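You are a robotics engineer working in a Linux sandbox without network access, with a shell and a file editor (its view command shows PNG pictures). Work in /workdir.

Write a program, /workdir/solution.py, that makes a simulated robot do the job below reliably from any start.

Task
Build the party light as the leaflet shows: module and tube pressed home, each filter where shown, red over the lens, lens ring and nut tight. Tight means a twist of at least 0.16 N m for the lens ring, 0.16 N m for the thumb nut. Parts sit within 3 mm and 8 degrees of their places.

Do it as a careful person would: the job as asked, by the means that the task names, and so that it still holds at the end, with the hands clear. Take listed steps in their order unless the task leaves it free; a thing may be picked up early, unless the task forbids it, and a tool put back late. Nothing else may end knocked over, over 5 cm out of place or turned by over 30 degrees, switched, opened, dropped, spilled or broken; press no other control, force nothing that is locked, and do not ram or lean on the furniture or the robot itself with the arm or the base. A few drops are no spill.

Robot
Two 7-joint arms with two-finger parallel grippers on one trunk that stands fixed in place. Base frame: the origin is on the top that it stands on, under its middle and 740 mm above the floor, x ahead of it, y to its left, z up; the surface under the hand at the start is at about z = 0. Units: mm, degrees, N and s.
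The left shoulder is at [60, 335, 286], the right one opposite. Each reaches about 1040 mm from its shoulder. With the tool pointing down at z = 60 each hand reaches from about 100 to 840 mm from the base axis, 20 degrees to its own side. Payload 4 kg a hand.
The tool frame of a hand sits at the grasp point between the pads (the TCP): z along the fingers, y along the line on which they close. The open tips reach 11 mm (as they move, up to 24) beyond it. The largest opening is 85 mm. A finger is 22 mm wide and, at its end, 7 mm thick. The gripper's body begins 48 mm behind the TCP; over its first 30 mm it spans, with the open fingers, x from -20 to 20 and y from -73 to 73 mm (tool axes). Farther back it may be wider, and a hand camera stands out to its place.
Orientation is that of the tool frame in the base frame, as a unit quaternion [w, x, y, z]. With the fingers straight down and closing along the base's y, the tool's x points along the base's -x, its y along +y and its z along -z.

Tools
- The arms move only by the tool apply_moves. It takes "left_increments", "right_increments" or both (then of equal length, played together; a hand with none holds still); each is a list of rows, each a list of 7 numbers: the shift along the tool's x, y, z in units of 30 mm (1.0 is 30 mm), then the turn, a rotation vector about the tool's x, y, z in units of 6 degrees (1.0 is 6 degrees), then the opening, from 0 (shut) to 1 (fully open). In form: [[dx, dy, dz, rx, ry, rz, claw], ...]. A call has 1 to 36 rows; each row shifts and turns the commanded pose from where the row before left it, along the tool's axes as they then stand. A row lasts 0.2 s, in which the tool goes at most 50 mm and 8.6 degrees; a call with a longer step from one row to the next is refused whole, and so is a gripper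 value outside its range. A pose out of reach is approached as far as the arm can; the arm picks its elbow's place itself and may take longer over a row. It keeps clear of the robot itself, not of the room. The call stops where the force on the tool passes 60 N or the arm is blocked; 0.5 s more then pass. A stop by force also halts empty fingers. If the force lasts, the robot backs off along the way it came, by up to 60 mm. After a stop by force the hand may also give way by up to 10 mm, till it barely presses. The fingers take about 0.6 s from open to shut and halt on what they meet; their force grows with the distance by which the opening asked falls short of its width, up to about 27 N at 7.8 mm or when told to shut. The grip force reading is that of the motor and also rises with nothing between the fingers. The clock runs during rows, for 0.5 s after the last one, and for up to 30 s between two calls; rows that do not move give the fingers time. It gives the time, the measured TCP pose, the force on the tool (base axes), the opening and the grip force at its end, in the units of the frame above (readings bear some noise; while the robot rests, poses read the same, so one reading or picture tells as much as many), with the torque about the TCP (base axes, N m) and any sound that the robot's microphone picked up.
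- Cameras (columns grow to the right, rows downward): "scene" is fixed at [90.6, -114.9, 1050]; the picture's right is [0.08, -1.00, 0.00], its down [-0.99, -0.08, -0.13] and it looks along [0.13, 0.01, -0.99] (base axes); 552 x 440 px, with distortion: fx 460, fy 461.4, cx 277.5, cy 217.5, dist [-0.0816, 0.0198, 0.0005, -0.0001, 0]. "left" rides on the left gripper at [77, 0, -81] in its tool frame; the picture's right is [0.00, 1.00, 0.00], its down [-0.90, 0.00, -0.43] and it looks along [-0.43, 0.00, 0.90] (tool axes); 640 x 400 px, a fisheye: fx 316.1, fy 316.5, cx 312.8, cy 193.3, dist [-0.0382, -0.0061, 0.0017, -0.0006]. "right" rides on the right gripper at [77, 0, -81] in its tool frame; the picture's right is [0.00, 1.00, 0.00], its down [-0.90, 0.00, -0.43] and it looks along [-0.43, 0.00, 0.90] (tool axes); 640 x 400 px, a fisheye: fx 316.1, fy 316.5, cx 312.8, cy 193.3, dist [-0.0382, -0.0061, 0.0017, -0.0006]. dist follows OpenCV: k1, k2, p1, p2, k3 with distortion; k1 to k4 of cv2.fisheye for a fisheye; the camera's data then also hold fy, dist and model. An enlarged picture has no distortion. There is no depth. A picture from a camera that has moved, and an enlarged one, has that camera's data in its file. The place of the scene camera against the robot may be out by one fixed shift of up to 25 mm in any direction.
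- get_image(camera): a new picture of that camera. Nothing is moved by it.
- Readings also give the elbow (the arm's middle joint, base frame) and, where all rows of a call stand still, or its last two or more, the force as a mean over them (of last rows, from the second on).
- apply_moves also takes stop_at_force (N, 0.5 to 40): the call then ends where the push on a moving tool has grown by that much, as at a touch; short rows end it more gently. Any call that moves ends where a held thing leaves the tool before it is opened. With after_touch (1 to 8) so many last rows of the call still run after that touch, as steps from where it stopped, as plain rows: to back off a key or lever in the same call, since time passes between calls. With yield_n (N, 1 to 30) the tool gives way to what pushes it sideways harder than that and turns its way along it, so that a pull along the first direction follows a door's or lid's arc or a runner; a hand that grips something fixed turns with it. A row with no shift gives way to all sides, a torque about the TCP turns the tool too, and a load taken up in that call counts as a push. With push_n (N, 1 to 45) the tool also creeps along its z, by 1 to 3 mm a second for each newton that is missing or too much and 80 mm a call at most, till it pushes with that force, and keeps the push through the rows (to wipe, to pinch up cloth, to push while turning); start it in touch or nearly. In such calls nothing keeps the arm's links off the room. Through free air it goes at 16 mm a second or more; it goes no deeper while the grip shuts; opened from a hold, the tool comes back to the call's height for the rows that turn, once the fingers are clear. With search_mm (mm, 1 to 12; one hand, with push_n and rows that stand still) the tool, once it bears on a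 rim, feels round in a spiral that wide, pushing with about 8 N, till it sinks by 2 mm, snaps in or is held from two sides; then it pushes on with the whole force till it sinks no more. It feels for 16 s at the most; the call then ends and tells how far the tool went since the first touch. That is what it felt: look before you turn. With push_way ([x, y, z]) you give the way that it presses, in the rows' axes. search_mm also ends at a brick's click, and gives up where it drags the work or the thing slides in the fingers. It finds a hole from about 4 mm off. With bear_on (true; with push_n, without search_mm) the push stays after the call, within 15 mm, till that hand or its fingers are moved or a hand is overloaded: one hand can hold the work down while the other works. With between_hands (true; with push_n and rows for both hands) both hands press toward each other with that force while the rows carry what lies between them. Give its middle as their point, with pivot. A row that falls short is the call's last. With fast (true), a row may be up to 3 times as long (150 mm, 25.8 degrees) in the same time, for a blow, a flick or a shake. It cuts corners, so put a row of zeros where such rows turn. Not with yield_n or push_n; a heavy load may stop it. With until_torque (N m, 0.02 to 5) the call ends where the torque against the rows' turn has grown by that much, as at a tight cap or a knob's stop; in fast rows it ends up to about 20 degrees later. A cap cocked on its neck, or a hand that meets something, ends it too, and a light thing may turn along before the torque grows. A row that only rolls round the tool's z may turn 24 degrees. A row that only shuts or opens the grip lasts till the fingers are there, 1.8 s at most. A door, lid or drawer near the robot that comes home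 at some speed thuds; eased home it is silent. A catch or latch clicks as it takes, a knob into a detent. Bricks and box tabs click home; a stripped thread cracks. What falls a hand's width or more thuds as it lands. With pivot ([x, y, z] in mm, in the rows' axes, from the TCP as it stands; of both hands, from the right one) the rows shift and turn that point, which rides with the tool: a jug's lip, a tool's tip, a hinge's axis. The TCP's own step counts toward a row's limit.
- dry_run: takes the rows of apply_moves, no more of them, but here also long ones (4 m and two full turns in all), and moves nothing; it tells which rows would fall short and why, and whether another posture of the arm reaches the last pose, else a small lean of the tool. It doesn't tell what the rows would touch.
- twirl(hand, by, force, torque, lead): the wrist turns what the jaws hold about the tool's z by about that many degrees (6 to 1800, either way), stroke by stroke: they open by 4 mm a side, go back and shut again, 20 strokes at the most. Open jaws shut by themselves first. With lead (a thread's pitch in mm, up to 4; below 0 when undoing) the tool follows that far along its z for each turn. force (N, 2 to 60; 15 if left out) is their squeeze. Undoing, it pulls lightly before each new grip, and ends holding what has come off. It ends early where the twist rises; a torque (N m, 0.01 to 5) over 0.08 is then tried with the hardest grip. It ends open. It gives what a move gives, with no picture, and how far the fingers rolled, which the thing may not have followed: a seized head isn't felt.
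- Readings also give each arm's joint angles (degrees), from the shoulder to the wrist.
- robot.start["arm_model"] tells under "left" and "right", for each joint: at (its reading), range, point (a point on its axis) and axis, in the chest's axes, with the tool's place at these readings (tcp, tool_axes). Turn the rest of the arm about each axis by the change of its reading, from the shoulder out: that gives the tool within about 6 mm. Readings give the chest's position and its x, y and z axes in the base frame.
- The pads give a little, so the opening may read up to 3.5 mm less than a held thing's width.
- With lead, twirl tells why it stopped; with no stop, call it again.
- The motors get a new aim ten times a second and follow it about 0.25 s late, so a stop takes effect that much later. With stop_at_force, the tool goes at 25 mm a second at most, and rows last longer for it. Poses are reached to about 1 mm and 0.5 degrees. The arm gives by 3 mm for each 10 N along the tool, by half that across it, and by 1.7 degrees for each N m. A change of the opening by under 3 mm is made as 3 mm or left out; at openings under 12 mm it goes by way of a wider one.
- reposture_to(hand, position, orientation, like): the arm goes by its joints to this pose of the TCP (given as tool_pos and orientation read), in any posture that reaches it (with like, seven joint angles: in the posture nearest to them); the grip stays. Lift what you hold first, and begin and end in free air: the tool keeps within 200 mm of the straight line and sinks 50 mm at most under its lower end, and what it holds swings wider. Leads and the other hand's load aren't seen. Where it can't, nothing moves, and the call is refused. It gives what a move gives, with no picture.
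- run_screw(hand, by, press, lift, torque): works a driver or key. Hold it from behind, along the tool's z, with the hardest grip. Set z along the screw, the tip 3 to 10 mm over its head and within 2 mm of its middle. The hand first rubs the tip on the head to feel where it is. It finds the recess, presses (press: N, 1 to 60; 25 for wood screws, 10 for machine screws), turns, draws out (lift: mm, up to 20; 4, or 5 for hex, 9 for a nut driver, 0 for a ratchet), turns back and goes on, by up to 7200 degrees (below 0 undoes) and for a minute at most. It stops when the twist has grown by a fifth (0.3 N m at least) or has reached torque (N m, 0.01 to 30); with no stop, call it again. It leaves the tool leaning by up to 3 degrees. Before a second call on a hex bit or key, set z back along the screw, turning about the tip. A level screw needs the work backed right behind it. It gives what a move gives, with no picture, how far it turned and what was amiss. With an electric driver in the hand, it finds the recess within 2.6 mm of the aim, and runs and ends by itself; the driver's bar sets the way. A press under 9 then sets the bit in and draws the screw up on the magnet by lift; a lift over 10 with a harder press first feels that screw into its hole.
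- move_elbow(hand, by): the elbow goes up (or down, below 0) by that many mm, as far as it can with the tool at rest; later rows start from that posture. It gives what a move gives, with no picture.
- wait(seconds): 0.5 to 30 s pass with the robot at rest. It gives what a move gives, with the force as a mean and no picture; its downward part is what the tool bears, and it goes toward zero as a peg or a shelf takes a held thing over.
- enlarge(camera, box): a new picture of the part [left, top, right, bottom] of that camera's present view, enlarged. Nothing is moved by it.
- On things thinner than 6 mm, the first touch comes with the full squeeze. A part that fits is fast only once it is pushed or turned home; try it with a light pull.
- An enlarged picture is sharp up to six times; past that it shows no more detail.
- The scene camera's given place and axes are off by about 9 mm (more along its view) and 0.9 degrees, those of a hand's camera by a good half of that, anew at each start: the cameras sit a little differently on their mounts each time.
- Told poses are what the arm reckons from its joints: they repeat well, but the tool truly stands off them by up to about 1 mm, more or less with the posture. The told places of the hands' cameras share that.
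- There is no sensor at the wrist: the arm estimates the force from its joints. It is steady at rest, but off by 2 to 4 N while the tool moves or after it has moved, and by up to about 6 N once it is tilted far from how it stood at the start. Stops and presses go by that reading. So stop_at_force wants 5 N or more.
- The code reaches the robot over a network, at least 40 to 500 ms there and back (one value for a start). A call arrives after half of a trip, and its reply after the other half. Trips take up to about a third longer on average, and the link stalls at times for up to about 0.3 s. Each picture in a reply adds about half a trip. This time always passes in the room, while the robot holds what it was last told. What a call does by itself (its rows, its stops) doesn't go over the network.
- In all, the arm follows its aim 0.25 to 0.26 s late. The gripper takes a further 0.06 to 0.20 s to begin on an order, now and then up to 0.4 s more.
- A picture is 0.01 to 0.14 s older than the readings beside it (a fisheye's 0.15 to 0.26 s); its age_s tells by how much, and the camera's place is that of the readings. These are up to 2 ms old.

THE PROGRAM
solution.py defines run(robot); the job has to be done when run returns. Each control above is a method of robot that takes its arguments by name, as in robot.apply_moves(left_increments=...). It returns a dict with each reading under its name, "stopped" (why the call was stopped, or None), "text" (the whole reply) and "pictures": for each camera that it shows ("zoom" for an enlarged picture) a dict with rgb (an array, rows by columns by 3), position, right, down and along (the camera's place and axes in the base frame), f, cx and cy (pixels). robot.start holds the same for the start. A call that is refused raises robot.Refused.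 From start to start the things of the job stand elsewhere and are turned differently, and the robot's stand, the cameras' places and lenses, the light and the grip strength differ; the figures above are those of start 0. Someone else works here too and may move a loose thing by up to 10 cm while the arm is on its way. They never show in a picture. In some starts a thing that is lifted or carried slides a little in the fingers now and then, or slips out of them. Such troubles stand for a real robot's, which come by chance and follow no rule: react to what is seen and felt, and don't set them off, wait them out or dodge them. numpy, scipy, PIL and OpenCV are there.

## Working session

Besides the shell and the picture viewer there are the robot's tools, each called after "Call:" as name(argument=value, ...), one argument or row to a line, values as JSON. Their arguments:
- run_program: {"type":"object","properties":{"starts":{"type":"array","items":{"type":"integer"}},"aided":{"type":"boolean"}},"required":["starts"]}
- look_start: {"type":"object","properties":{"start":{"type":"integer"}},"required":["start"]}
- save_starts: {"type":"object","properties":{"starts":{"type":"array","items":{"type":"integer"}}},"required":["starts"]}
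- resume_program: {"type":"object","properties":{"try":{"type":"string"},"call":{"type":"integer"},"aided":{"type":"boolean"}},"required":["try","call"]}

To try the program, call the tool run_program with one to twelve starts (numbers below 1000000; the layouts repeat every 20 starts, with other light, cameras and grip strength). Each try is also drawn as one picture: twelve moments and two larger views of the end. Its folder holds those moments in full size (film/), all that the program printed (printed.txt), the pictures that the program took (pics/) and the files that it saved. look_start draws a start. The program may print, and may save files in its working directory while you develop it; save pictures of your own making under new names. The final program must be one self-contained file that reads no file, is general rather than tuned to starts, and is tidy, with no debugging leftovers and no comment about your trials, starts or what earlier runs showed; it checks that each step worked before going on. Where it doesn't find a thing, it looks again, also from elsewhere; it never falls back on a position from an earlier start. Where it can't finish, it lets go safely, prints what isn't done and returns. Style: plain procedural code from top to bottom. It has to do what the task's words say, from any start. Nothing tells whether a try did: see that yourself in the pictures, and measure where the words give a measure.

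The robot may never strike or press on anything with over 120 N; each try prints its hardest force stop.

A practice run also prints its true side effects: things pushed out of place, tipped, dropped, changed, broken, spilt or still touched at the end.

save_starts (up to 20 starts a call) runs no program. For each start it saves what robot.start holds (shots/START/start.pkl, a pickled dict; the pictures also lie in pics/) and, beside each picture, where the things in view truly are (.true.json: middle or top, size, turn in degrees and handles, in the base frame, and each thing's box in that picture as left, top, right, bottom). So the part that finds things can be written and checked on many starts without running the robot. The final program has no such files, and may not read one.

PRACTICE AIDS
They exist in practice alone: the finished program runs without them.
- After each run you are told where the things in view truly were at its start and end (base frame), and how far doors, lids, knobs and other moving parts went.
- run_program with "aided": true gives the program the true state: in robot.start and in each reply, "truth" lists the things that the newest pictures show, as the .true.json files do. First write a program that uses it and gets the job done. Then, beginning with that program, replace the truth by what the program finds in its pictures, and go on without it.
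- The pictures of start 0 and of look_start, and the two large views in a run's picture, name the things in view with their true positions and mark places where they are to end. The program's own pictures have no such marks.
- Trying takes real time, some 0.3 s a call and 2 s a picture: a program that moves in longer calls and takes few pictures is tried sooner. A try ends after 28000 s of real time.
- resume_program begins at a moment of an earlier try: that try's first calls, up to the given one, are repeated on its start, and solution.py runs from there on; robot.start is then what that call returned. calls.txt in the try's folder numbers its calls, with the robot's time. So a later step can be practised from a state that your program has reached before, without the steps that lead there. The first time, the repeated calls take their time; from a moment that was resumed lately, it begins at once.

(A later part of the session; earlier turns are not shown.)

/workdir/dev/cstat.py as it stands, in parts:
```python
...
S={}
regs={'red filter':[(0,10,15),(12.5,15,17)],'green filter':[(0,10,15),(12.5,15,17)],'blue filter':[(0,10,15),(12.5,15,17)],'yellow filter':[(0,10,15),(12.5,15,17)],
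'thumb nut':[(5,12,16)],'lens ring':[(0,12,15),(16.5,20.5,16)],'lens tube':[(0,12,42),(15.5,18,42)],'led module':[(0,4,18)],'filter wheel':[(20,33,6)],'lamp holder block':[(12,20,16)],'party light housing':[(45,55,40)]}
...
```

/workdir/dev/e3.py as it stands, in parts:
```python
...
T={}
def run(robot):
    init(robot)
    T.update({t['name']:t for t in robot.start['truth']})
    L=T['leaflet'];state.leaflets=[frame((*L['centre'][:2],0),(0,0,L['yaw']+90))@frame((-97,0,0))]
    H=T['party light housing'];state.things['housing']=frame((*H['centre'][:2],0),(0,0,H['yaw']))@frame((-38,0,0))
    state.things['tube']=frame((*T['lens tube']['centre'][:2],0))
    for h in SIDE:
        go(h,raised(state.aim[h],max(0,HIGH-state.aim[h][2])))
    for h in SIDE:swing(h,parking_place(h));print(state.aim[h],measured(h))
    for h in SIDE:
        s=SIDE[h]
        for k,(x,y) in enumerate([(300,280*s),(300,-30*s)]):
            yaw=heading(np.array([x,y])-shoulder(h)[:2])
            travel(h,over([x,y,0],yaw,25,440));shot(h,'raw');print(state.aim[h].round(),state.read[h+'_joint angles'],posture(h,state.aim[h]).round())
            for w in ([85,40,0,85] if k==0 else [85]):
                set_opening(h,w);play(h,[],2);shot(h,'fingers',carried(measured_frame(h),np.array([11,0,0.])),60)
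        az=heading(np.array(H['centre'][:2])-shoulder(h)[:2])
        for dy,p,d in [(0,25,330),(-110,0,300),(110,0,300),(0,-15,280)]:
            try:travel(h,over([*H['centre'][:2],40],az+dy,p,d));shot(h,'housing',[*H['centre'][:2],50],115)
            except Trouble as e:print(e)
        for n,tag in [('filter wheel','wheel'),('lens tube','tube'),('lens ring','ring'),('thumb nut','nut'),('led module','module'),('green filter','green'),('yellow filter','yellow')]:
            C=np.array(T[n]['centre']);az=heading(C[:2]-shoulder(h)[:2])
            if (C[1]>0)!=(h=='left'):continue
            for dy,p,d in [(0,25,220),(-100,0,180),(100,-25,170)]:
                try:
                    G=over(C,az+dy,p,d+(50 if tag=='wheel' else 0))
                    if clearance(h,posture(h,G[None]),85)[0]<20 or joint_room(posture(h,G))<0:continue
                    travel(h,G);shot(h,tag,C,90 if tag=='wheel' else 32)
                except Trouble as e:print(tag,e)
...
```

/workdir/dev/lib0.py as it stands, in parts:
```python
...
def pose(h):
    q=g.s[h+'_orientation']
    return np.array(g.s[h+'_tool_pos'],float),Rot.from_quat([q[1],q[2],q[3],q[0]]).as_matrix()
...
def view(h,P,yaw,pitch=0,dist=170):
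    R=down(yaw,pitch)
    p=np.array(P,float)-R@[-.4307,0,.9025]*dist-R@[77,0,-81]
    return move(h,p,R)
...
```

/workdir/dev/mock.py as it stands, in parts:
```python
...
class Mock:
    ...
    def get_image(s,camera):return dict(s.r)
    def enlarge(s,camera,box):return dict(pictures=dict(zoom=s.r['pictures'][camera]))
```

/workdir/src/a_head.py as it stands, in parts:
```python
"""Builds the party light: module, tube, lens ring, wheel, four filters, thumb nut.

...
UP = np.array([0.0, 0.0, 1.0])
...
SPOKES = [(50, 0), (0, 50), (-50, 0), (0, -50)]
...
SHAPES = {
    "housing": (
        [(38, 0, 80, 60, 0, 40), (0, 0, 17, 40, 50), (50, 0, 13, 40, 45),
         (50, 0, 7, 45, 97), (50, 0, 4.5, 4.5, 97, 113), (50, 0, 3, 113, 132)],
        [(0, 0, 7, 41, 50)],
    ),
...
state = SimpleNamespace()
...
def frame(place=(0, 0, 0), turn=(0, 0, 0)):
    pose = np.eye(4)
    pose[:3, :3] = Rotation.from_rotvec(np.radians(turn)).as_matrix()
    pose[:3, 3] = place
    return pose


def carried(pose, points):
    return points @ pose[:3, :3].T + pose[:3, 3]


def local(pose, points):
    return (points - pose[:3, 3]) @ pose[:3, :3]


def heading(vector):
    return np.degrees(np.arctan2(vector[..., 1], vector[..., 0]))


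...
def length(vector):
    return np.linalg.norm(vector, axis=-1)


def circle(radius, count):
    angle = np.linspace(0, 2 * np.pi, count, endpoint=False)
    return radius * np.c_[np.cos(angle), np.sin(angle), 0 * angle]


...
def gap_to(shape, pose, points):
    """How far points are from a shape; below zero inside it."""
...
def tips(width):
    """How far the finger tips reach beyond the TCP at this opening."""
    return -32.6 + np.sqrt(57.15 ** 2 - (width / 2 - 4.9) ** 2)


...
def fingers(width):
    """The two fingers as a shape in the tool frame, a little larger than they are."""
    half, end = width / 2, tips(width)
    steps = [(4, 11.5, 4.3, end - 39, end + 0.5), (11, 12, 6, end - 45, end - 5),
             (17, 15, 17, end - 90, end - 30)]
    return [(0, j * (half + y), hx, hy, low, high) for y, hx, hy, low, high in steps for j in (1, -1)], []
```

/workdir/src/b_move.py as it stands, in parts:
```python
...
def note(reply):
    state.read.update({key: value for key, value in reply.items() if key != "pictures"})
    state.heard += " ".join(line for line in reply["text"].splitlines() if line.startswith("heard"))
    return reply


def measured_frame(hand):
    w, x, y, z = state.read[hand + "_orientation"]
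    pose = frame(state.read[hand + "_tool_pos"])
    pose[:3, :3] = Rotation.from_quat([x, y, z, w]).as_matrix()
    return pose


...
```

View /workdir/pics/a.png

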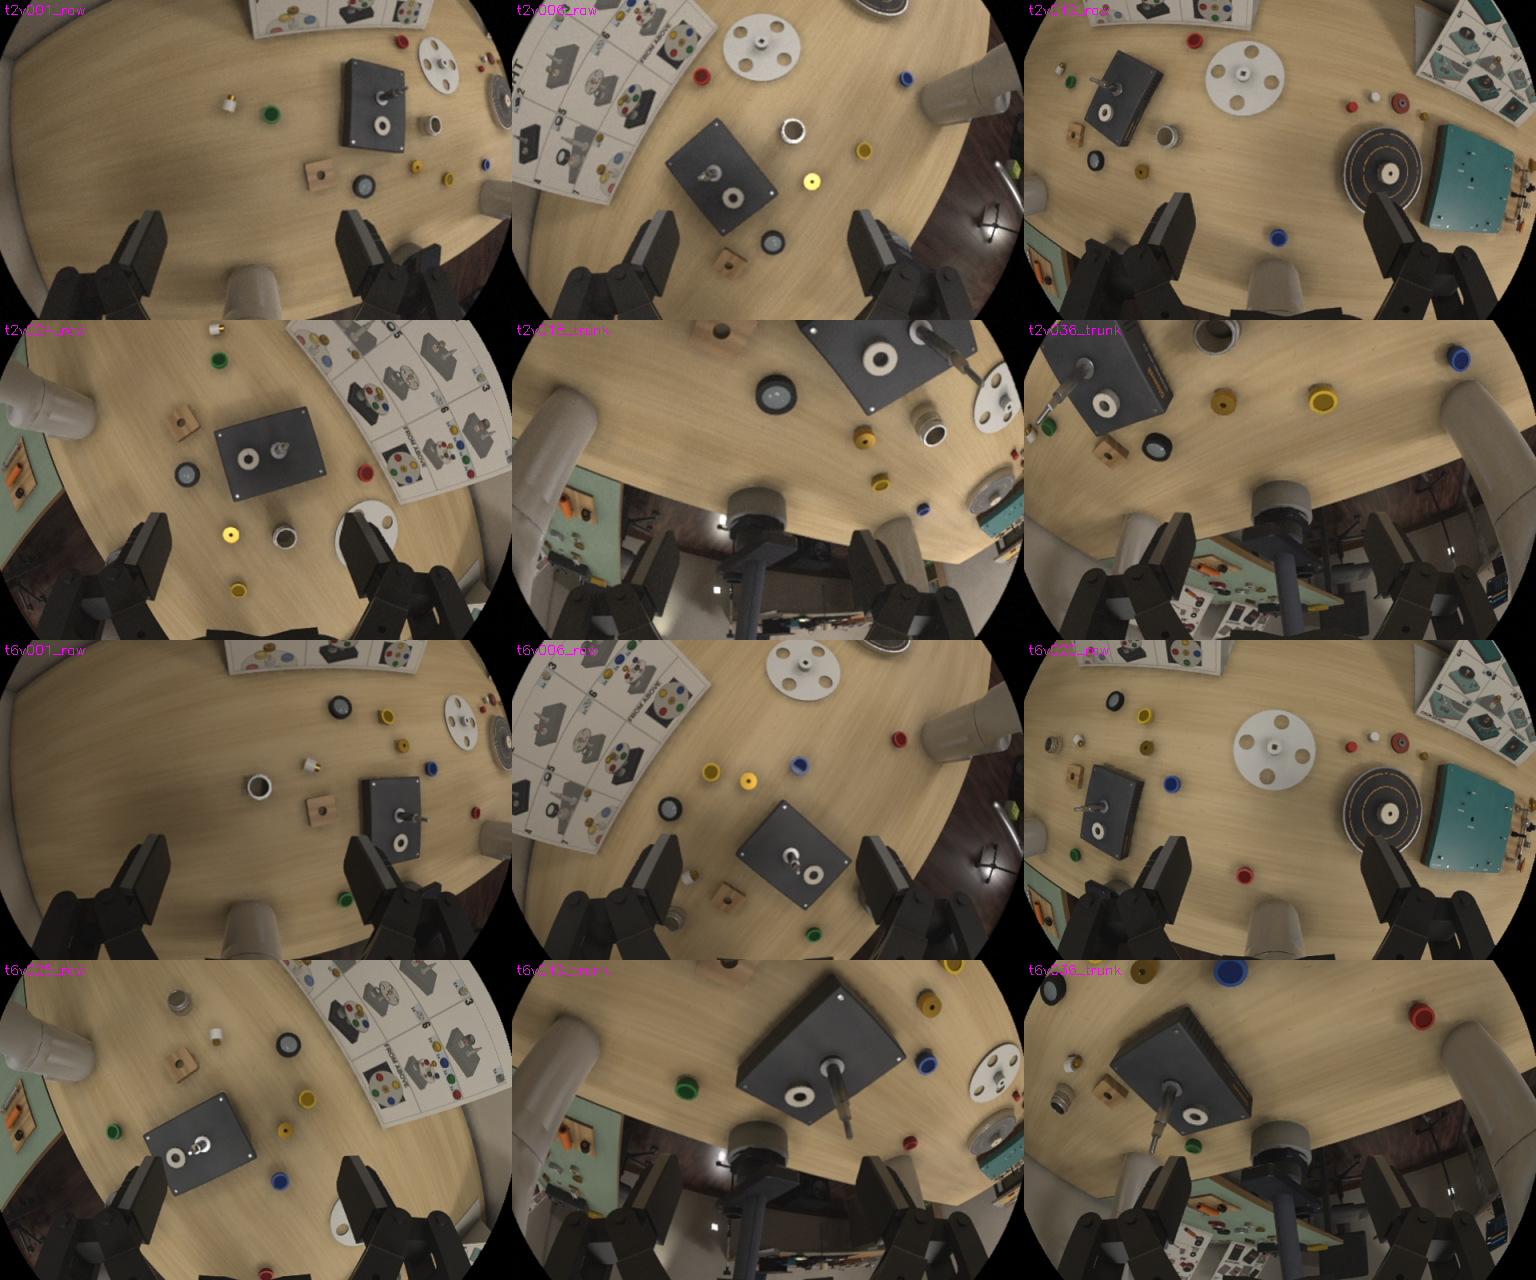

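View /workdir/pics/b.png

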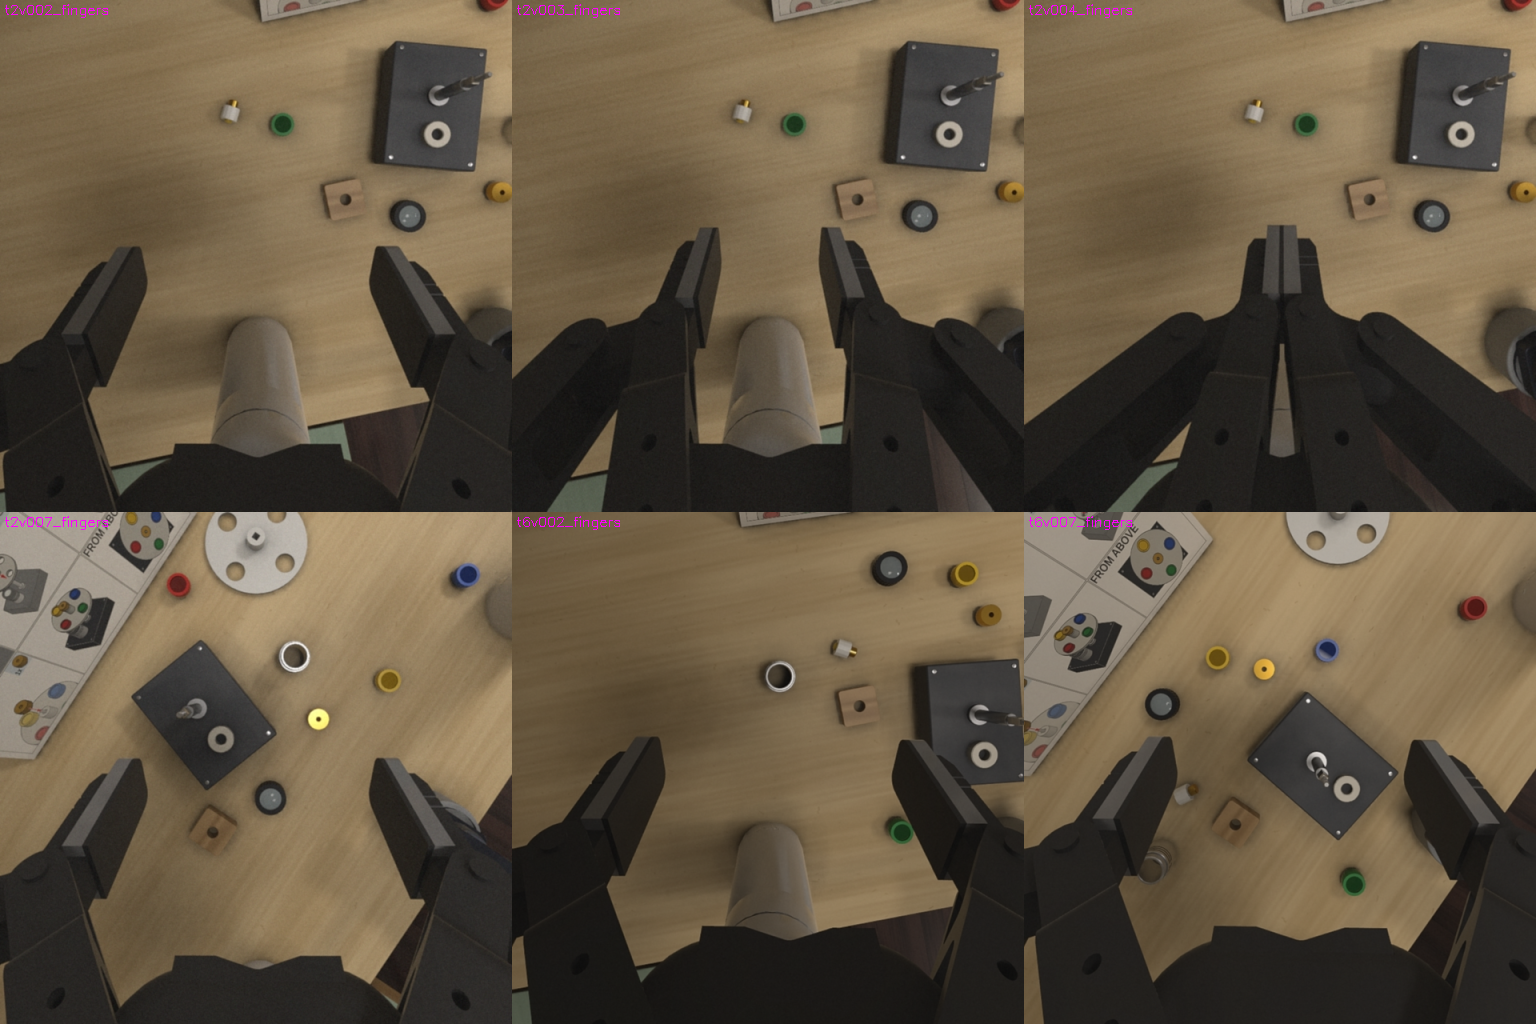

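```bash
cd /workdir && cat > src/c_see.py <<'EOF'


# ---------------------------------------------------------------- pictures

def project(view, points):
    x, y, z = np.moveaxis(local(view.camera, points), -1, 0)
    if view.dist is None:
        scale = 1 / np.maximum(z, 1e-3)
    else:
        off_axis = np.hypot(x, y) + 1e-9
        angle = np.minimum(np.arctan2(off_axis, z), 1.4)
        scale = angle * np.polyval([*view.dist[::-1], 1], angle ** 2) / off_axis
    return np.stack([x * scale, y * scale], -1) * view.focus + view.middle


def as_view(hand, picture):
    """A picture together with its lens and the camera's place."""
    tool = measured_frame(hand)
    return SimpleNamespace(
        hand=hand, tool=tool, camera=tool @ state.mount[hand], width=state.read[hand + "_width"],
        image=picture["rgb"].astype(np.float32), dist=picture.get("dist"),
        focus=np.array([picture["f"], picture.get("fy", picture["f"])]),
        middle=np.array([picture["cx"], picture["cy"]]))


def wide_view(hand):
    return as_view(hand, state.robot.get_image(camera=hand)["pictures"][hand])


def close_view(hand, points):
    """An enlarged picture of the part of the view that holds these points."""
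    pixels = project(as_view(hand, state.robot.start["pictures"][hand]), points)
    low, high = (np.clip(corner, 30, (610, 370)) for corner in (pixels.min(0), pixels.max(0)))
    middle, half = (low + high) / 2, max(high - low) / 2 + 30
    box = np.clip([*middle - half, *middle + half], 0, (640, 400, 640, 400)).astype(int)
    return as_view(hand, state.robot.enlarge(camera=hand, box=box.tolist())["pictures"]["zoom"])


def in_picture(view, pixels, margin=0):
    return ((pixels >= margin) & (pixels <= np.array(view.image.shape[1::-1]) - 1 - margin)).all(-1)


def sample(image, pixels):
    pixels = pixels.astype(np.float32)
    return cv2.remap(image, pixels[..., 0], pixels[..., 1], cv2.INTER_LINEAR)


def pixels_per_mm(view, point):
    return view.focus[0] / length(point - view.camera[:3, 3])


# ---------------------------------------------------------------- fitting edges

def outline(shape, eye):
    """Points on the edges and flanks of a shape as seen from the eye, and the way each edge runs."""
    points, ways, lines = [], [], []
    for x, y, *half, foot, top in shape[0] + shape[1]:
        middle = np.array([x, y, 0.0])
        if len(half) == 1:
            rim = circle(half[0], int(np.clip(4 * half[0], 12, 100)))
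            points += [middle + rim + z * UP for z in {foot, top}]
            ways += [np.cross(UP, rim) / half[0]] * len({foot, top})
            spread = np.arccos(min(1, half[0] / length((eye - middle)[:2])))
            angles = np.radians(heading(eye - middle)) + np.array([spread, -spread])
            corners = middle + half[0] * np.c_[np.cos(angles), np.sin(angles), [0, 0]]
        else:
            corners = middle + np.array([(1, 1, 0), (-1, 1, 0), (-1, -1, 0), (1, -1, 0)]) * [*half, 0]
            lines += [(corners[i - 1] + z * UP, corners[i] + z * UP) for i in range(4) for z in (foot, top)]
        if top > foot + 1:
            lines += [(corner + foot * UP, corner + top * UP) for corner in corners]
    for a, b in lines:
        count = int(np.clip(length(b - a) / 1.5, 2, 30))
        points.append(np.linspace(a, b, count + 2)[1:-1])
        ways.append(np.tile((b - a) / length(b - a), (count, 1)))
    return np.concatenate(points), np.concatenate(ways)


def visible_edges(view, shape, pose, blockers):
    eye = view.camera[:3, 3]
    points, ways = outline(shape, local(pose, eye))
    places = carried(pose, points)
    keep = (places[:, 2] > 0.8) & (gap_to(shape, pose, places) < 0.4) & in_picture(view, project(view, places), 6)
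    points, ways, places = points[keep], ways[keep], places[keep]
    rays = (eye - places) / length(eye - places)[:, None]
    steps = np.minimum(np.linspace(0.7, 13, 70) ** 2, length(eye - places)[:, None] - 30)
    along = places[:, None] + rays[:, None] * steps[..., None]
    keep = np.all([gap_to(*body, along).min(1) > -0.1 for body in [(shape, pose), *blockers]], axis=0)
    return points[keep], ways[keep]


def edge_normals(view, pose, points, ways):
    pixels = project(view, carried(pose, points))
    run = project(view, carried(pose, points + 0.1 * ways)) - pixels
    return pixels, run[:, ::-1] * (1, -1) / (length(run)[:, None] + 1e-9)


def best_shift(view, pixels, normals, scale, reach):
    """The shift in the picture, within reach mm, that lays the edges on the most contrast."""
    shrink = min(1, 1.6 / scale)
    image = cv2.GaussianBlur(cv2.resize(view.image, None, fx=shrink, fy=shrink, interpolation=cv2.INTER_AREA),
                             (0, 0), 0.8)
    slopes = np.stack(np.gradient(np.log(image + 20), axis=(1, 0)), -1)
    span = np.arange(-int(reach * scale * shrink), int(reach * scale * shrink) + 1)
    shifts = np.stack(np.meshgrid(span, span), -1).reshape(-1, 2)
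    every = len(pixels) // 200 + 1
    spots = np.round((pixels[::every] + 0.5) * shrink - 0.5).astype(int) + shifts[:, None]
    spots = np.clip(spots, 0, np.array(image.shape[1::-1]) - 1)
    contrast = length(np.einsum("spcd,pd->spc", slopes[spots[..., 1], spots[..., 0]], normals[::every]))
    return shifts[np.argmax((contrast / (contrast + 0.06)).mean(1))] / shrink


def edge_offsets(image, pixels, normals, reach):
    """For each point, how far along its normal the picture's edge lies, and how strong that is."""
    steps = np.arange(-int(reach) - 3, int(reach) + 4)
    profile = sample(image, pixels[:, None] + normals[:, None] * steps[:, None])
    slope = length(profile[:, 2:] - profile[:, :-2])
    before, here, after = slope[:, :-2], slope[:, 1:-1], slope[:, 2:]
    strength = here / (profile[:, 2:-2].mean(-1) + 20) * (here > before) * (here >= after)
    best = np.argmax(strength / (strength + 0.15) * np.exp(-(steps[2:-2] / (reach + 0.5)) ** 2), 1)
    before, here, after, strength = (a[np.arange(len(best)), best] for a in (before, here, after, strength))
    return steps[2:-2][best] + np.clip((after - before) / (4 * here - 2 * before - 2 * after + 1e-6), -1, 1), strength


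def fit(view, shape, pose, freedom, reach, blockers=(), axes=None):
    """Moves a shape until its edges lie on those of the picture.

    freedom holds the likely size of the three shifts and three turns, along the given axes;
    zero keeps one fixed. Gives the pose and the share of the visible edges that were found.
    """
    axes = np.eye(3) if axes is None else axes
    freedom = np.array(freedom, float)
    scale = pixels_per_mm(view, pose[:3, 3])
    image = cv2.GaussianBlur(view.image, (0, 0), 1.0)

    def moved(change):
        result = frame(turn=axes @ (change * freedom)[3:]) @ pose
        result[:3, 3] = pose[:3, 3] + axes @ (change * freedom)[:3]
        return result

    change = np.zeros(6)
    for turn, slack in enumerate([None, 2.5, 2, 1.5, 1, 1, 0.6, 0.6, 0.4, 0.4, 0.4]):
        if turn in (0, 1, 5):
            points, ways = visible_edges(view, shape, moved(change), blockers)
            if len(points) < 15:
                return pose, 0
        pixels, normals = edge_normals(view, moved(change), points, ways)
        if slack is None:
            offsets, weights = normals @ best_shift(view, pixels, normals, scale, reach), 1 / scale
        else:
            slack = max(slack * scale, 1.5)
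            offsets, strength = edge_offsets(image, pixels, normals, slack)
            weights = strength / (strength + 0.1) / (1 + (2 * offsets / slack) ** 2) / slack
        slopes = np.stack([np.sum((project(view, carried(moved(change + 1e-3 * unit), points)) - pixels)
                                  * normals, 1) * 1e3 * weights for unit in np.eye(6)], 1)
        change += np.linalg.solve(slopes.T @ slopes + np.eye(6), slopes.T @ (offsets * weights) - change)
    return moved(change), np.mean((abs(offsets) < slack) & (strength > 0.05))
EOF
cat > dev/vz.py <<'EOF'
import sys,pickle,glob,os,time
for f in sorted(glob.glob('/workdir/src/[a-y]_*.py')):exec(compile(open(f).read(),f,'exec'))
np.set_printoptions(precision=2,suppress=True,linewidth=200)
NOM=frame((77,0,-81),(0,-25.5,0))@frame(turn=(0,0,90))
def load(f,mount=None):
    p=pickle.load(open(f,'rb'))
    v=SimpleNamespace(hand=p['hand'],tool=p['tool'],camera=p['tool']@(NOM if mount is None else mount),width=p['width'],image=p['rgb'].astype(np.float32),dist=p.get('dist'),focus=np.array([p['f'],p.get('fy',p['f'])]),middle=np.array([p['cx'],p['cy']]),raw=p,file=f)
    return v
def draw(v,shape,pose,blockers=(),im=None,text=''):
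    if im is None:im=v.image[...,::-1].astype(np.uint8).copy()
    P,W=visible_edges(v,shape,pose,blockers)
    if len(P):
        px,n=edge_normals(v,pose,P,W);sl=max(1.5,.4*pixels_per_mm(v,pose[:3,3]))
        o,s=edge_offsets(cv2.GaussianBlur(v.image,(0,0),1),px,n,sl)
        for p,a,b in zip(px,o,s):cv2.circle(im,tuple((p*16).astype(int).tolist()),18,(0,255,0) if abs(a)<sl and b>.05 else (255,0,255),-1,cv2.LINE_AA,4)
    cv2.putText(im,text,(4,im.shape[0]-8),0,.7,(255,255,0),2)
    return im
def sheet(ims,cols,size,out='/workdir/pics/a.png'):
    ims=[cv2.resize(i,(size,size*i.shape[0]//i.shape[1]),interpolation=cv2.INTER_AREA) for i in ims];H=max(i.shape[0] for i in ims)
    M=np.zeros((H*((len(ims)+cols-1)//cols),size*cols,3),np.uint8)
    for k,i in enumerate(ims):M[k//cols*H:k//cols*H+i.shape[0],k%cols*size:(k%cols+1)*size]=i
    cv2.imwrite(out,M)
LONG=dict(housing='party light housing',wheel='filter wheel',tube='lens tube',ring='lens ring',nut='thumb nut',module='led module',red='red filter',green='green filter',blue='blue filter',yellow='yellow filter')
def true_pose(T,n):
    t=T[LONG[n]];P=frame((*t['centre'][:2],0),(0,0,t['yaw']))
    if n=='housing':P=P@frame((-38,0,0))
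    if n=='module':P=P@frame((0,0,11.5),(0,90,0))@frame((0,0,-14))
    return P
EOF
cat > dev/t1.py <<'EOF'
exec(open('/workdir/dev/vz.py').read())
ims=[]
for f in sorted(glob.glob('runs/024_start2/v*.pkl')):
    v=load(f);n=v.raw['tag']
    if n not in SHAPES:continue
    p=v.raw;d=np.linalg.inv(v.camera)@np.r_[np.c_[p['right'],p['down'],p['along'],p['position']],[[0,0,0,1]]]
    P=true_pose(p['truth'],n);t=time.time()
    Q,q=fit(v,SHAPES[n],P,(5,5,3 if n in('housing','wheel') else 0,0,0,5 if n in('housing','wheel','module') else 0),12,[(fingers(85),v.tool)])
    print(n,v.hand,(Q-P)[:3,3],round(q,2),round(time.time()-t,2),d[:3,3],Rotation.from_matrix(d[:3,:3]).as_rotvec(degrees=True))
    ims.append(draw(v,SHAPES[n],Q,[(fingers(85),v.tool)],text=f'{n} {q:.2f}'))
sheet(ims,5,320)
EOF
python3 dev/t1.py
```

```text
housing left [-4.97  1.92 -2.53] 0.77 0.15 [ 0.02  0.31 -1.07] [-0.07  0.02  0.02]
housing left [ 3.24  3.32 -0.32] 0.69 0.13 [ 0.24  0.64 -0.8 ] [ 0.08 -0.08 -0.01]
housing left [-1.75 -5.65 -0.72] 0.73 0.13 [ 0.11  0.5  -1.05] [-0.07  0.01  0.05]
housing left [-4.69  2.44  2.5 ] 0.63 0.13 [-0.09  0.67 -1.05] [0.08 0.01 0.02]
ring left [2.92 1.93 0.  ] 0.91 0.06 [ 0.1   0.77 -0.74] [0.09 0.01 0.05]
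ring left [-4.23 -3.72  0.  ] 0.63 0.06 [ 0.06  0.71 -0.68] [-0.07  0.02  0.07]
module left [-4.93  3.16  0.  ] 0.27 0.05 [ 0.04  0.33 -0.7 ] [ 0.04 -0.04  0.11]
module left [2.06 1.98 0.  ] 0.34 0.06 [ 0.41  0.52 -0.93] [-0.02 -0.11  0.06]
green left [1.07 4.54 0.  ] 0.96 0.08 [ 0.02  0.46 -0.83] [ 0.07 -0.15  0.01]
green left [-0.61 -7.42  0.  ] 0.91 0.08 [ 0.13  0.76 -0.8 ] [-0.09 -0.03 -0.  ]
housing right [ 4.44  2.75 -3.6 ] 0.86 0.14 [ 1.06 -0.02  0.18] [0.01 0.02 0.  ]
housing right [ 0.08 -4.84 -3.26] 0.66 0.13 [-0.62 -0.58 -0.48] [0.12 0.03 0.11]
housing right [-2.34  2.92 -5.37] 0.71 0.14 [-0.21  1.32  0.68] [ 0.02 -0.06 -0.04]
housing right [ 2.84 -0.06 -5.55] 0.73 0.16 [ 1.09 -0.35 -0.03] [-0.07 -0.05  0.05]
wheel right [ 5.27 -0.56 -1.01] 0.91 0.11 [ 0.89 -0.6  -0.04] [0.   0.05 0.02]
wheel right [-1.98 -4.54 -2.52] 0.91 0.11 [-0.76 -0.63 -0.08] [ 0.03 -0.02  0.04]
wheel right [-0.24  5.25 -2.27] 0.55 0.1 [0.56 0.23 0.27] [-0.09 -0.07  0.07]
tube right [ 0.83 -6.35  0.  ] 0.86 0.08 [-0.74 -0.71 -0.45] [ 0.05 -0.08  0.02]
tube right [-3.7   5.57  0.  ] 0.51 0.09 [0.39 0.46 0.66] [-0.06 -0.11 -0.02]
nut right [ 2.35 -5.92  0.  ] 0.98 0.05 [-0.81 -0.89 -0.09] [-0.02  0.01  0.07]
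```

View /workdir/pics/a.png

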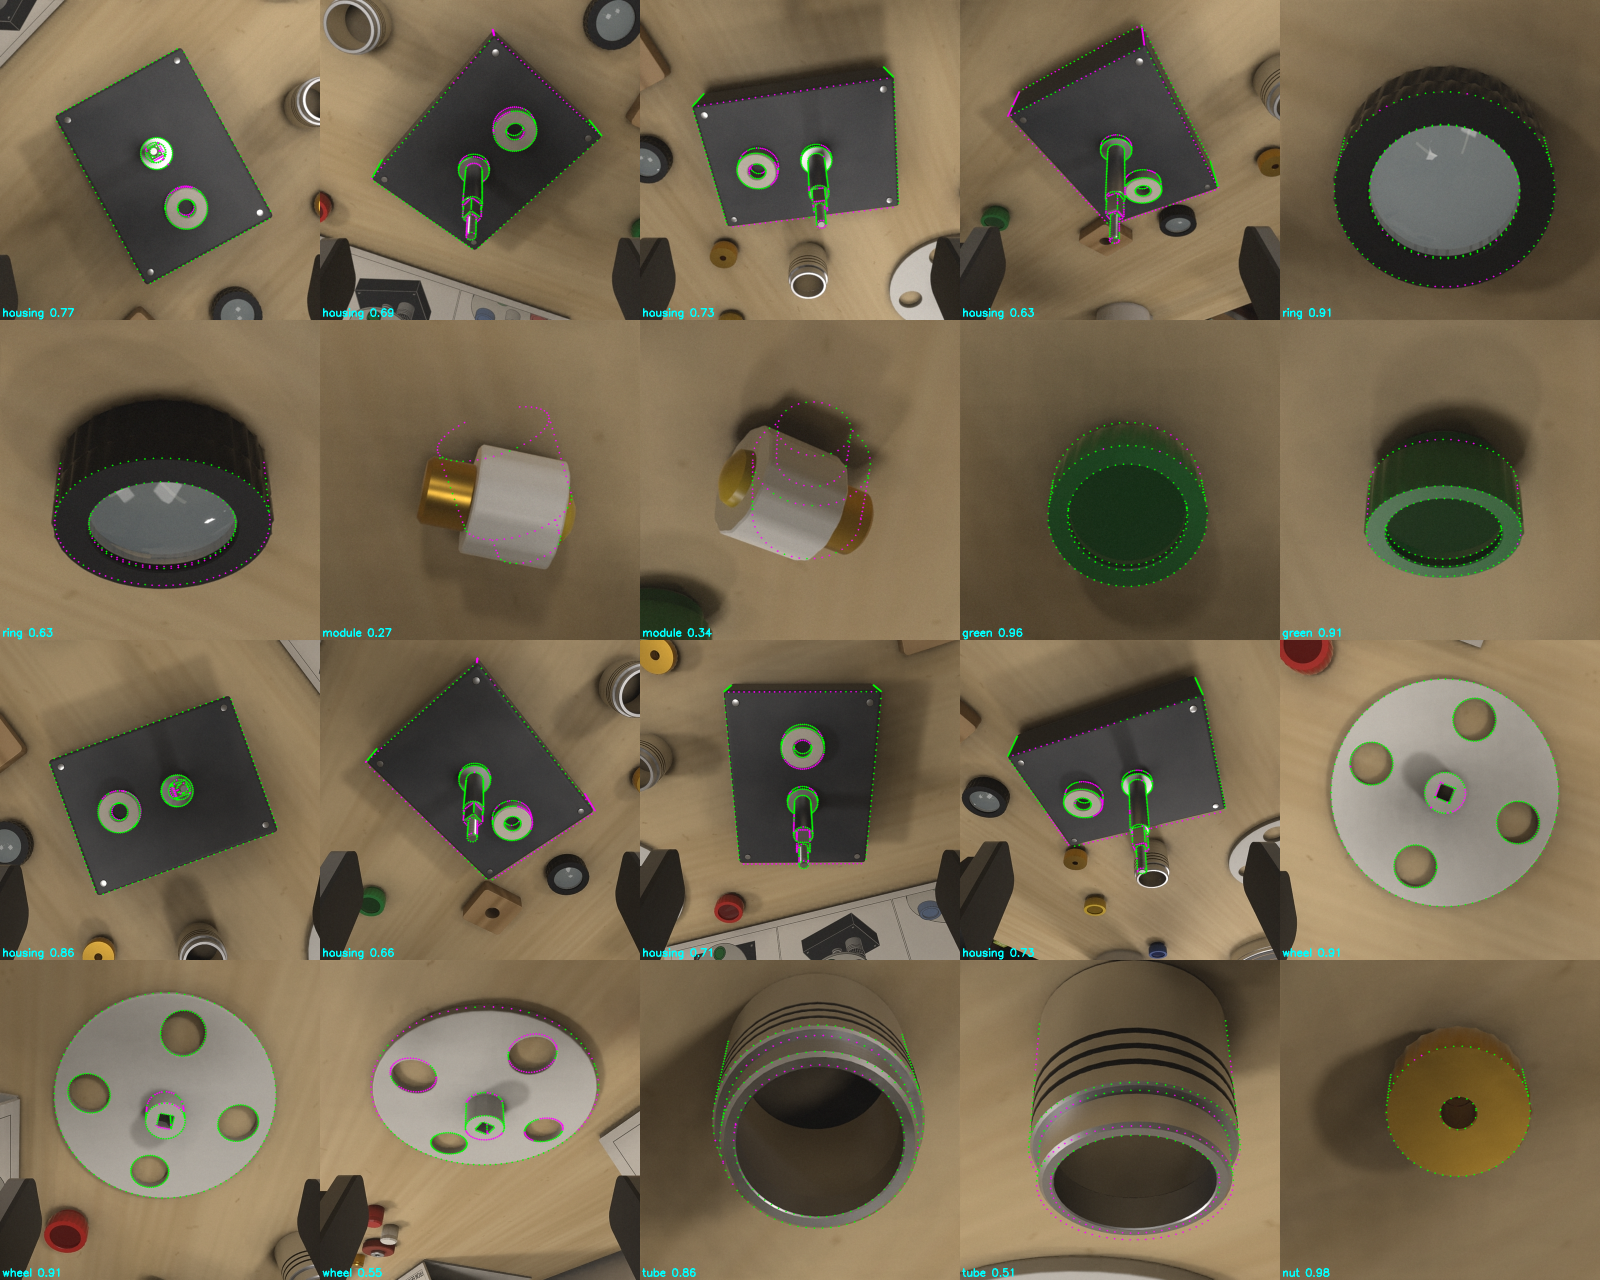

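```bash
cd /workdir && cat > dev/bundle.py <<'EOF'
exec(open('/workdir/dev/vz.py').read())
D0=dict(hl=80,hw=60,hx=38,hz=40,sr=17,sz=50,sb=7,br=13,bz=45,shr=7,shz=97,sq=4.5,sqz=113,thr=3,thz=132,scx=72,scy=52,scr=3,
 wr=72,wz=5,hr=12,hbz=24,wh=13.5,wq=4.7,tr=20,tz=34,tn=18,tt=42,tb=15.5,rr=21.9,rz=16,rl=15,rd=15,fr=15.9,fz=17,fi=12,fd=15,fb=5,nr=13.9,nz=16,nb=3.5,mp=7,mpz=9,mr=11.7,mz=27,g1=19,g2=23,g3=27)
FIX={'hz':.05,'tt':.05,'rz':.05,'fz':.1,'nz':.05,'hbz':.05,'thz':.2,'mz':.01}
def shapes(d):
    d=SimpleNamespace(**d)
    F=([(0,0,13,0,d.fb),(0,0,d.fr,d.fb,d.fz)],[(0,0,d.fi,d.fd,d.fz)])
    return dict(housing=([(d.hx,0,d.hl,d.hw,0,d.hz),(0,0,d.sr,d.hz,d.sz),(50,0,d.br,d.hz,d.bz),(50,0,d.shr,d.bz,d.shz),(50,0,d.sq,d.sq,d.shz,d.sqz),(50,0,d.thr,d.sqz,d.thz)]+[(d.hx+i*d.scx,j*d.scy,d.scr,d.hz,d.hz) for i in(1,-1) for j in(1,-1)],[(0,0,d.sb,41,d.sz)]),
     module=([(0,0,d.mp,0,d.mpz),(0,0,d.mr,d.mpz,d.mz)],[]),tube=([(0,0,d.tr,0,d.tz),(0,0,d.tn,d.tz,d.tt)],[(0,0,d.tb,0,d.tt)]),ring=([(0,0,d.rr,0,d.rz)],[(0,0,d.rl,d.rd,d.rz)]),
     wheel=([(0,0,d.wr,0,d.wz),(0,0,d.hr,d.wz,d.hbz)],[(x,y,d.wh,0,d.wz) for x,y in SPOKES]+[(0,0,d.wq,d.wq,0,d.hbz)]),green=F,yellow=F,nut=([(0,0,d.nr,0,d.nz)],[(0,0,d.nb,0,d.nz)]))
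V=[load(f) for f in sorted(glob.glob('runs/024_start[26]/v*.pkl')) if f[:-4].split('_')[-1] in SHAPES]
keys=[];sig=[]
def add(k,s):
    if (k,0) not in keys:keys.extend((k,i) for i in range(len(s)));sig.extend(s)
    i=keys.index((k,0));return list(range(i,i+len(s)))
di=add('dims',[FIX.get(k,1) for k in D0]);P0={}
for v in V:
    run=v.file.split('/')[1];n=v.n=v.raw['tag']
    v.i=add((run,v.hand),[4]*3+[.5]*3)+add(v.file,[.4]*3+[.06]*3)+add((run,n),[3,3,.05,.01,.01,3 if n in('housing','wheel','module') else .01])
    v.blur=cv2.GaussianBlur(v.image,(0,0),1);v.block=[(fingers(85),v.tool)]
    if (run,n) not in P0:
        P=true_pose(v.raw['truth'],n)
        if n=='module':
            c=v.raw['truth']['led module']['centre']
            Q=max((fit(v,SHAPES[n],frame((*c[:2],11.5),(0,0,a))@frame(turn=(0,90,0))@frame((0,0,-14)),(5,5,0,0,0,10),10) for a in range(0,360,20)),key=lambda r:r[1])[0]
            P=Q.copy();P[:3,3]=np.r_[c[:2],11.5]-14*Q[:3,2]
        P0[run,n]=P
    v.P=P0[run,n]
sig=np.array(sig,float);x=np.zeros(len(sig))
def geo(v,x):
    a=x[v.i];v.camera=v.tool@frame(a[6:9],a[9:12])@NOM@frame(a[:3],a[3:6]);P=frame(turn=a[15:18])@v.P;P[:3,3]=v.P[:3,3]+a[12:15]
    return shapes({k:D0[k]+.013+x[i] for k,i in zip(D0,di)})[v.n],P
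for it,sl in enumerate([None,None,2,1.5,1,1,.7,.7,.5,.5,.4,.4,.4]):
    A=np.diag(1/sig**2);b=-x/sig**2;Q=[]
    for v in V:
        S,P=geo(v,x);eye=local(P,v.camera[:3,3]);allp=outline(S,eye)[0];pts,ways=visible_edges(v,S,P,v.block)
        idx=[np.argmin(abs(allp-p).sum(1)) for p in pts];px,n=edge_normals(v,P,pts,ways);sc=pixels_per_mm(v,P[:3,3])
        if sl is None:o=n@best_shift(v,px,n,sc,12);w=np.ones(len(o))/sc/3
        else:
            s=max(1.5,sl*sc);o,st=edge_offsets(v.blur,px,n,s);w=st/(st+.1)/(1+(2*o/s)**2)/s;Q.append(np.mean((abs(o)<s)&(st>.05)))
        I=v.i+(di if it>3 else []);J=[]
        for i in I:
            y=x.copy();y[i]+=1e-4;S2,P2=geo(v,y)
            p2=outline(S2,eye)[0] if i in di and S2!=S else allp
            J.append(((project(v,carried(P2,p2[idx]))-px)*n).sum(1)*1e4*w if len(p2)==len(allp) else 0*w)
        J=np.array(J).T;A[np.ix_(I,I)]+=J.T@J;b[I]+=J.T@(o*w)
    x+=np.linalg.solve(A,b)
print(np.round(Q,2))
print({k:float(round(D0[k]+x[i],2)) for k,i in zip(D0,di)})
M={}
for v in V:
    k=(v.file.split('/')[1],v.hand)
    if k not in M:M[k]=NOM@frame(x[v.i[:3]],x[v.i[3:6]]);print(k,x[v.i[:6]],np.sqrt(np.diag(np.linalg.inv(A)))[v.i[:6]])
print('view noise',np.std([x[v.i[6:12]] for v in V],0))
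print({k:x[keys.index((k,0)):][:2].round(1).tolist() for k in P0})
pickle.dump(M,open('dev/mounts.pkl','wb'))
ims={}
for v in V:S,P=geo(v,x);ims[v.file]=draw(v,S,P,v.block)
pickle.dump(ims,open('/tmp/ims.pkl','wb'))
pickle.dump({v.file:(v.camera,geo(v,x)[1]) for v in V},open('dev/poses.pkl','wb'))
EOF
time python3 dev/bundle.py; python3 - <<'EOF'
exec(open('/workdir/dev/vz.py').read())
I=pickle.load(open('/tmp/ims.pkl','rb'));g=lambda n,k:[v for f,v in I.items() if n in f][k]
sheet([g('tube',1),g('tube',3),g('module',1),g('housing',1),g('wheel',2),g('yellow',2)],3,560)
EOF
```

```text
[0.91 0.78 0.86 0.75 0.96 0.99 0.87 0.93 0.97 0.99 0.92 0.81 0.86 0.81 0.96 0.94 0.93 0.83 0.81 0.97 0.92 0.87 0.79 0.78 0.83 0.85 0.97 0.92 0.99 0.93 0.9  0.92 0.77 0.89 0.94 0.93 0.96 0.98 0.94
 0.98]
{'hl': 79.22, 'hw': 59.41, 'hx': 38.04, 'hz': 39.99, 'sr': 16.44, 'sz': 50.61, 'sb': 7.22, 'br': 12.76, 'bz': 46.29, 'shr': 6.95, 'shz': 97.35, 'sq': 4.02, 'sqz': 111.82, 'thr': 2.87, 'thz': 131.89, 'scx': 71.12, 'scy': 51.1, 'scr': 2.43, 'wr': 71.69, 'wz': 5.99, 'hr': 12.24, 'hbz': 23.99, 'wh': 13.59, 'wq': 4.4, 'tr': 19.99, 'tz': 34.15, 'tn': 17.69, 'tt': 42.0, 'tb': 15.54, 'rr': 21.75, 'rz': 15.99, 'rl': 14.99, 'rd': 14.06, 'fr': 15.61, 'fz': 17.02, 'fi': 11.73, 'fd': 14.81, 'fb': 5.94, 'nr': 14.05, 'nz': 16.0, 'nb': 3.52, 'mp': 7.05, 'mpz': 9.03, 'mr': 11.38, 'mz': 27.0, 'g1': 19.0, 'g2': 23.0, 'g3': 27.0}
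('024_start2', 'left') [ 0.26 -3.75  0.14  0.11 -0.33  0.06] [0.29 0.26 0.27 0.06 0.07 0.11]
('024_start2', 'right') [-3.88  3.43 -0.95 -0.35  0.32 -0.19] [0.3  0.26 0.21 0.06 0.07 0.1 ]
('024_start6', 'left') [-4.41  2.91  3.05 -0.28  0.06 -0.61] [0.27 0.25 0.27 0.06 0.07 0.11]
('024_start6', 'right') [-1.43  1.8   0.38 -0.43  0.18  0.15] [0.32 0.27 0.24 0.06 0.07 0.11]
view noise [0.18 0.13 0.15 0.01 0.01 0.01]
{('024_start2', 'housing'): [-0.4, -0.1], ('024_start2', 'ring'): [-0.7, 0.0], ('024_start2', 'module'): [-1.6, 0.5], ('024_start2', 'green'): [-0.3, -0.2], ('024_start2', 'wheel'): [-0.2, -0.2], ('024_start2', 'tube'): [0.1, -0.4], ('024_start2', 'nut'): [0.1, -0.6], ('024_start6', 'housing'): [-0.2, 0.3], ('024_start6', 'tube'): [-0.3, -0.4], ('024_start6', 'ring'): [-0.6, 0.1], ('024_start6', 'module'): [0.9, 0.1], ('024_start6', 'wheel'): [0.1, 0.2], ('024_start6', 'nut'): [-0.4, 0.1], ('024_start6', 'yellow'): [-0.5, 0.1]}
real	0m31.003s
user	0m45.558s
sys	0m2.335s
```

View /workdir/pics/a.png

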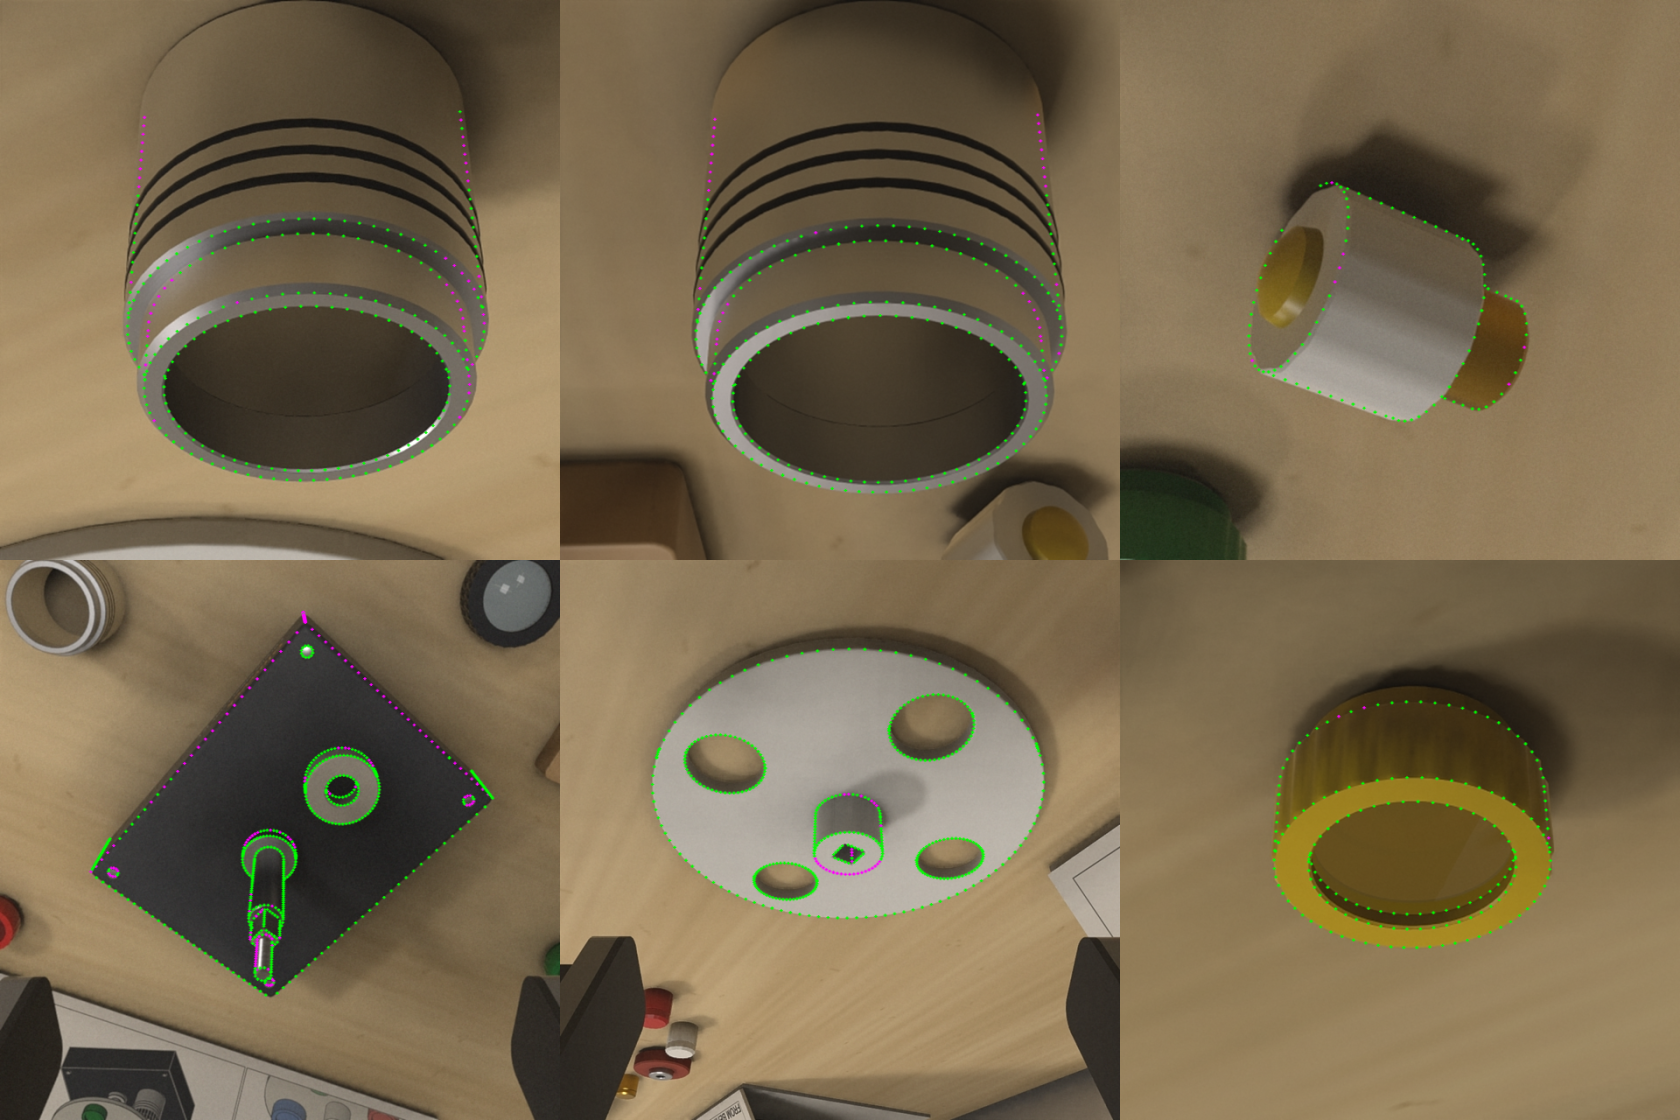

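```bash
cd /workdir && cat > dev/t2.py <<'EOF'
exec(open('/workdir/dev/vz.py').read())
M=pickle.load(open('dev/mounts.pkl','rb'));PS=pickle.load(open('dev/poses.pkl','rb'))
for f in PS:
    if 'tube' not in f:continue
    v=load(f);v.camera,P=PS[f];e=local(P,v.camera[:3,3]);d=np.r_[e[:2]/length(e[:2]),0]
    z=np.arange(0,34,.1);g=sample(cv2.GaussianBlur(v.image,(0,0),1),project(v,carried(P,(20*d+z[:,None]*UP)[None])))[0].mean(1)
    dark=g<(np.median(g)+g.min())/2;print(f,z[1:][dark[1:]!=dark[:-1]])
def pads(w,px=11,go=0,th=6.5,to=0,L=37.5):
    return [(0,j*(w/2+go+th/2),px,th/2,tips(w)+to-L,tips(w)+to) for j in(1,-1)],[]
ims=[]
for f in ['runs/024_start2/v007_fingers.pkl','runs/024_start2/v003_fingers.pkl','runs/024_start6/v002_fingers.pkl']:
    v=load(f);v=load(f,M[f.split('/')[1],v.hand]);print(v.width)
    k=4;v.image=np.clip(255*(cv2.resize(v.image,None,fx=k,fy=k,interpolation=cv2.INTER_CUBIC).clip(0)/200)**.6,0,255);v.focus=v.focus*k;v.middle=(v.middle+.5)*k-.5
    im=draw(v,pads(v.width),v.tool)
    for j in(-1,1):
        c=project(v,carried(v.tool,np.array([5,j*(v.width/2+3),tips(v.width)-24]))).astype(int);ims.append(im[c[1]-450:c[1]+450,max(0,c[0]-350):max(0,c[0]-350)+700])
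sheet([ims[i] for i in(0,2,4,1,3,5)],3,520)
EOF
python3 dev/t2.py
```

```text
runs/024_start2/v033_tube.pkl [18.7 20.1 22.7 24.1 26.8 28.1]
runs/024_start2/v034_tube.pkl [19.6 21.  23.7 25.  27.7 29.1]
runs/024_start6/v012_tube.pkl [18.5 20.  22.6 24.  26.6 28. ]
runs/024_start6/v013_tube.pkl [ 1.5  2.1  3.  19.6 21.  23.7 25.  27.7 29. ]
85.1
40.9
85.3
```

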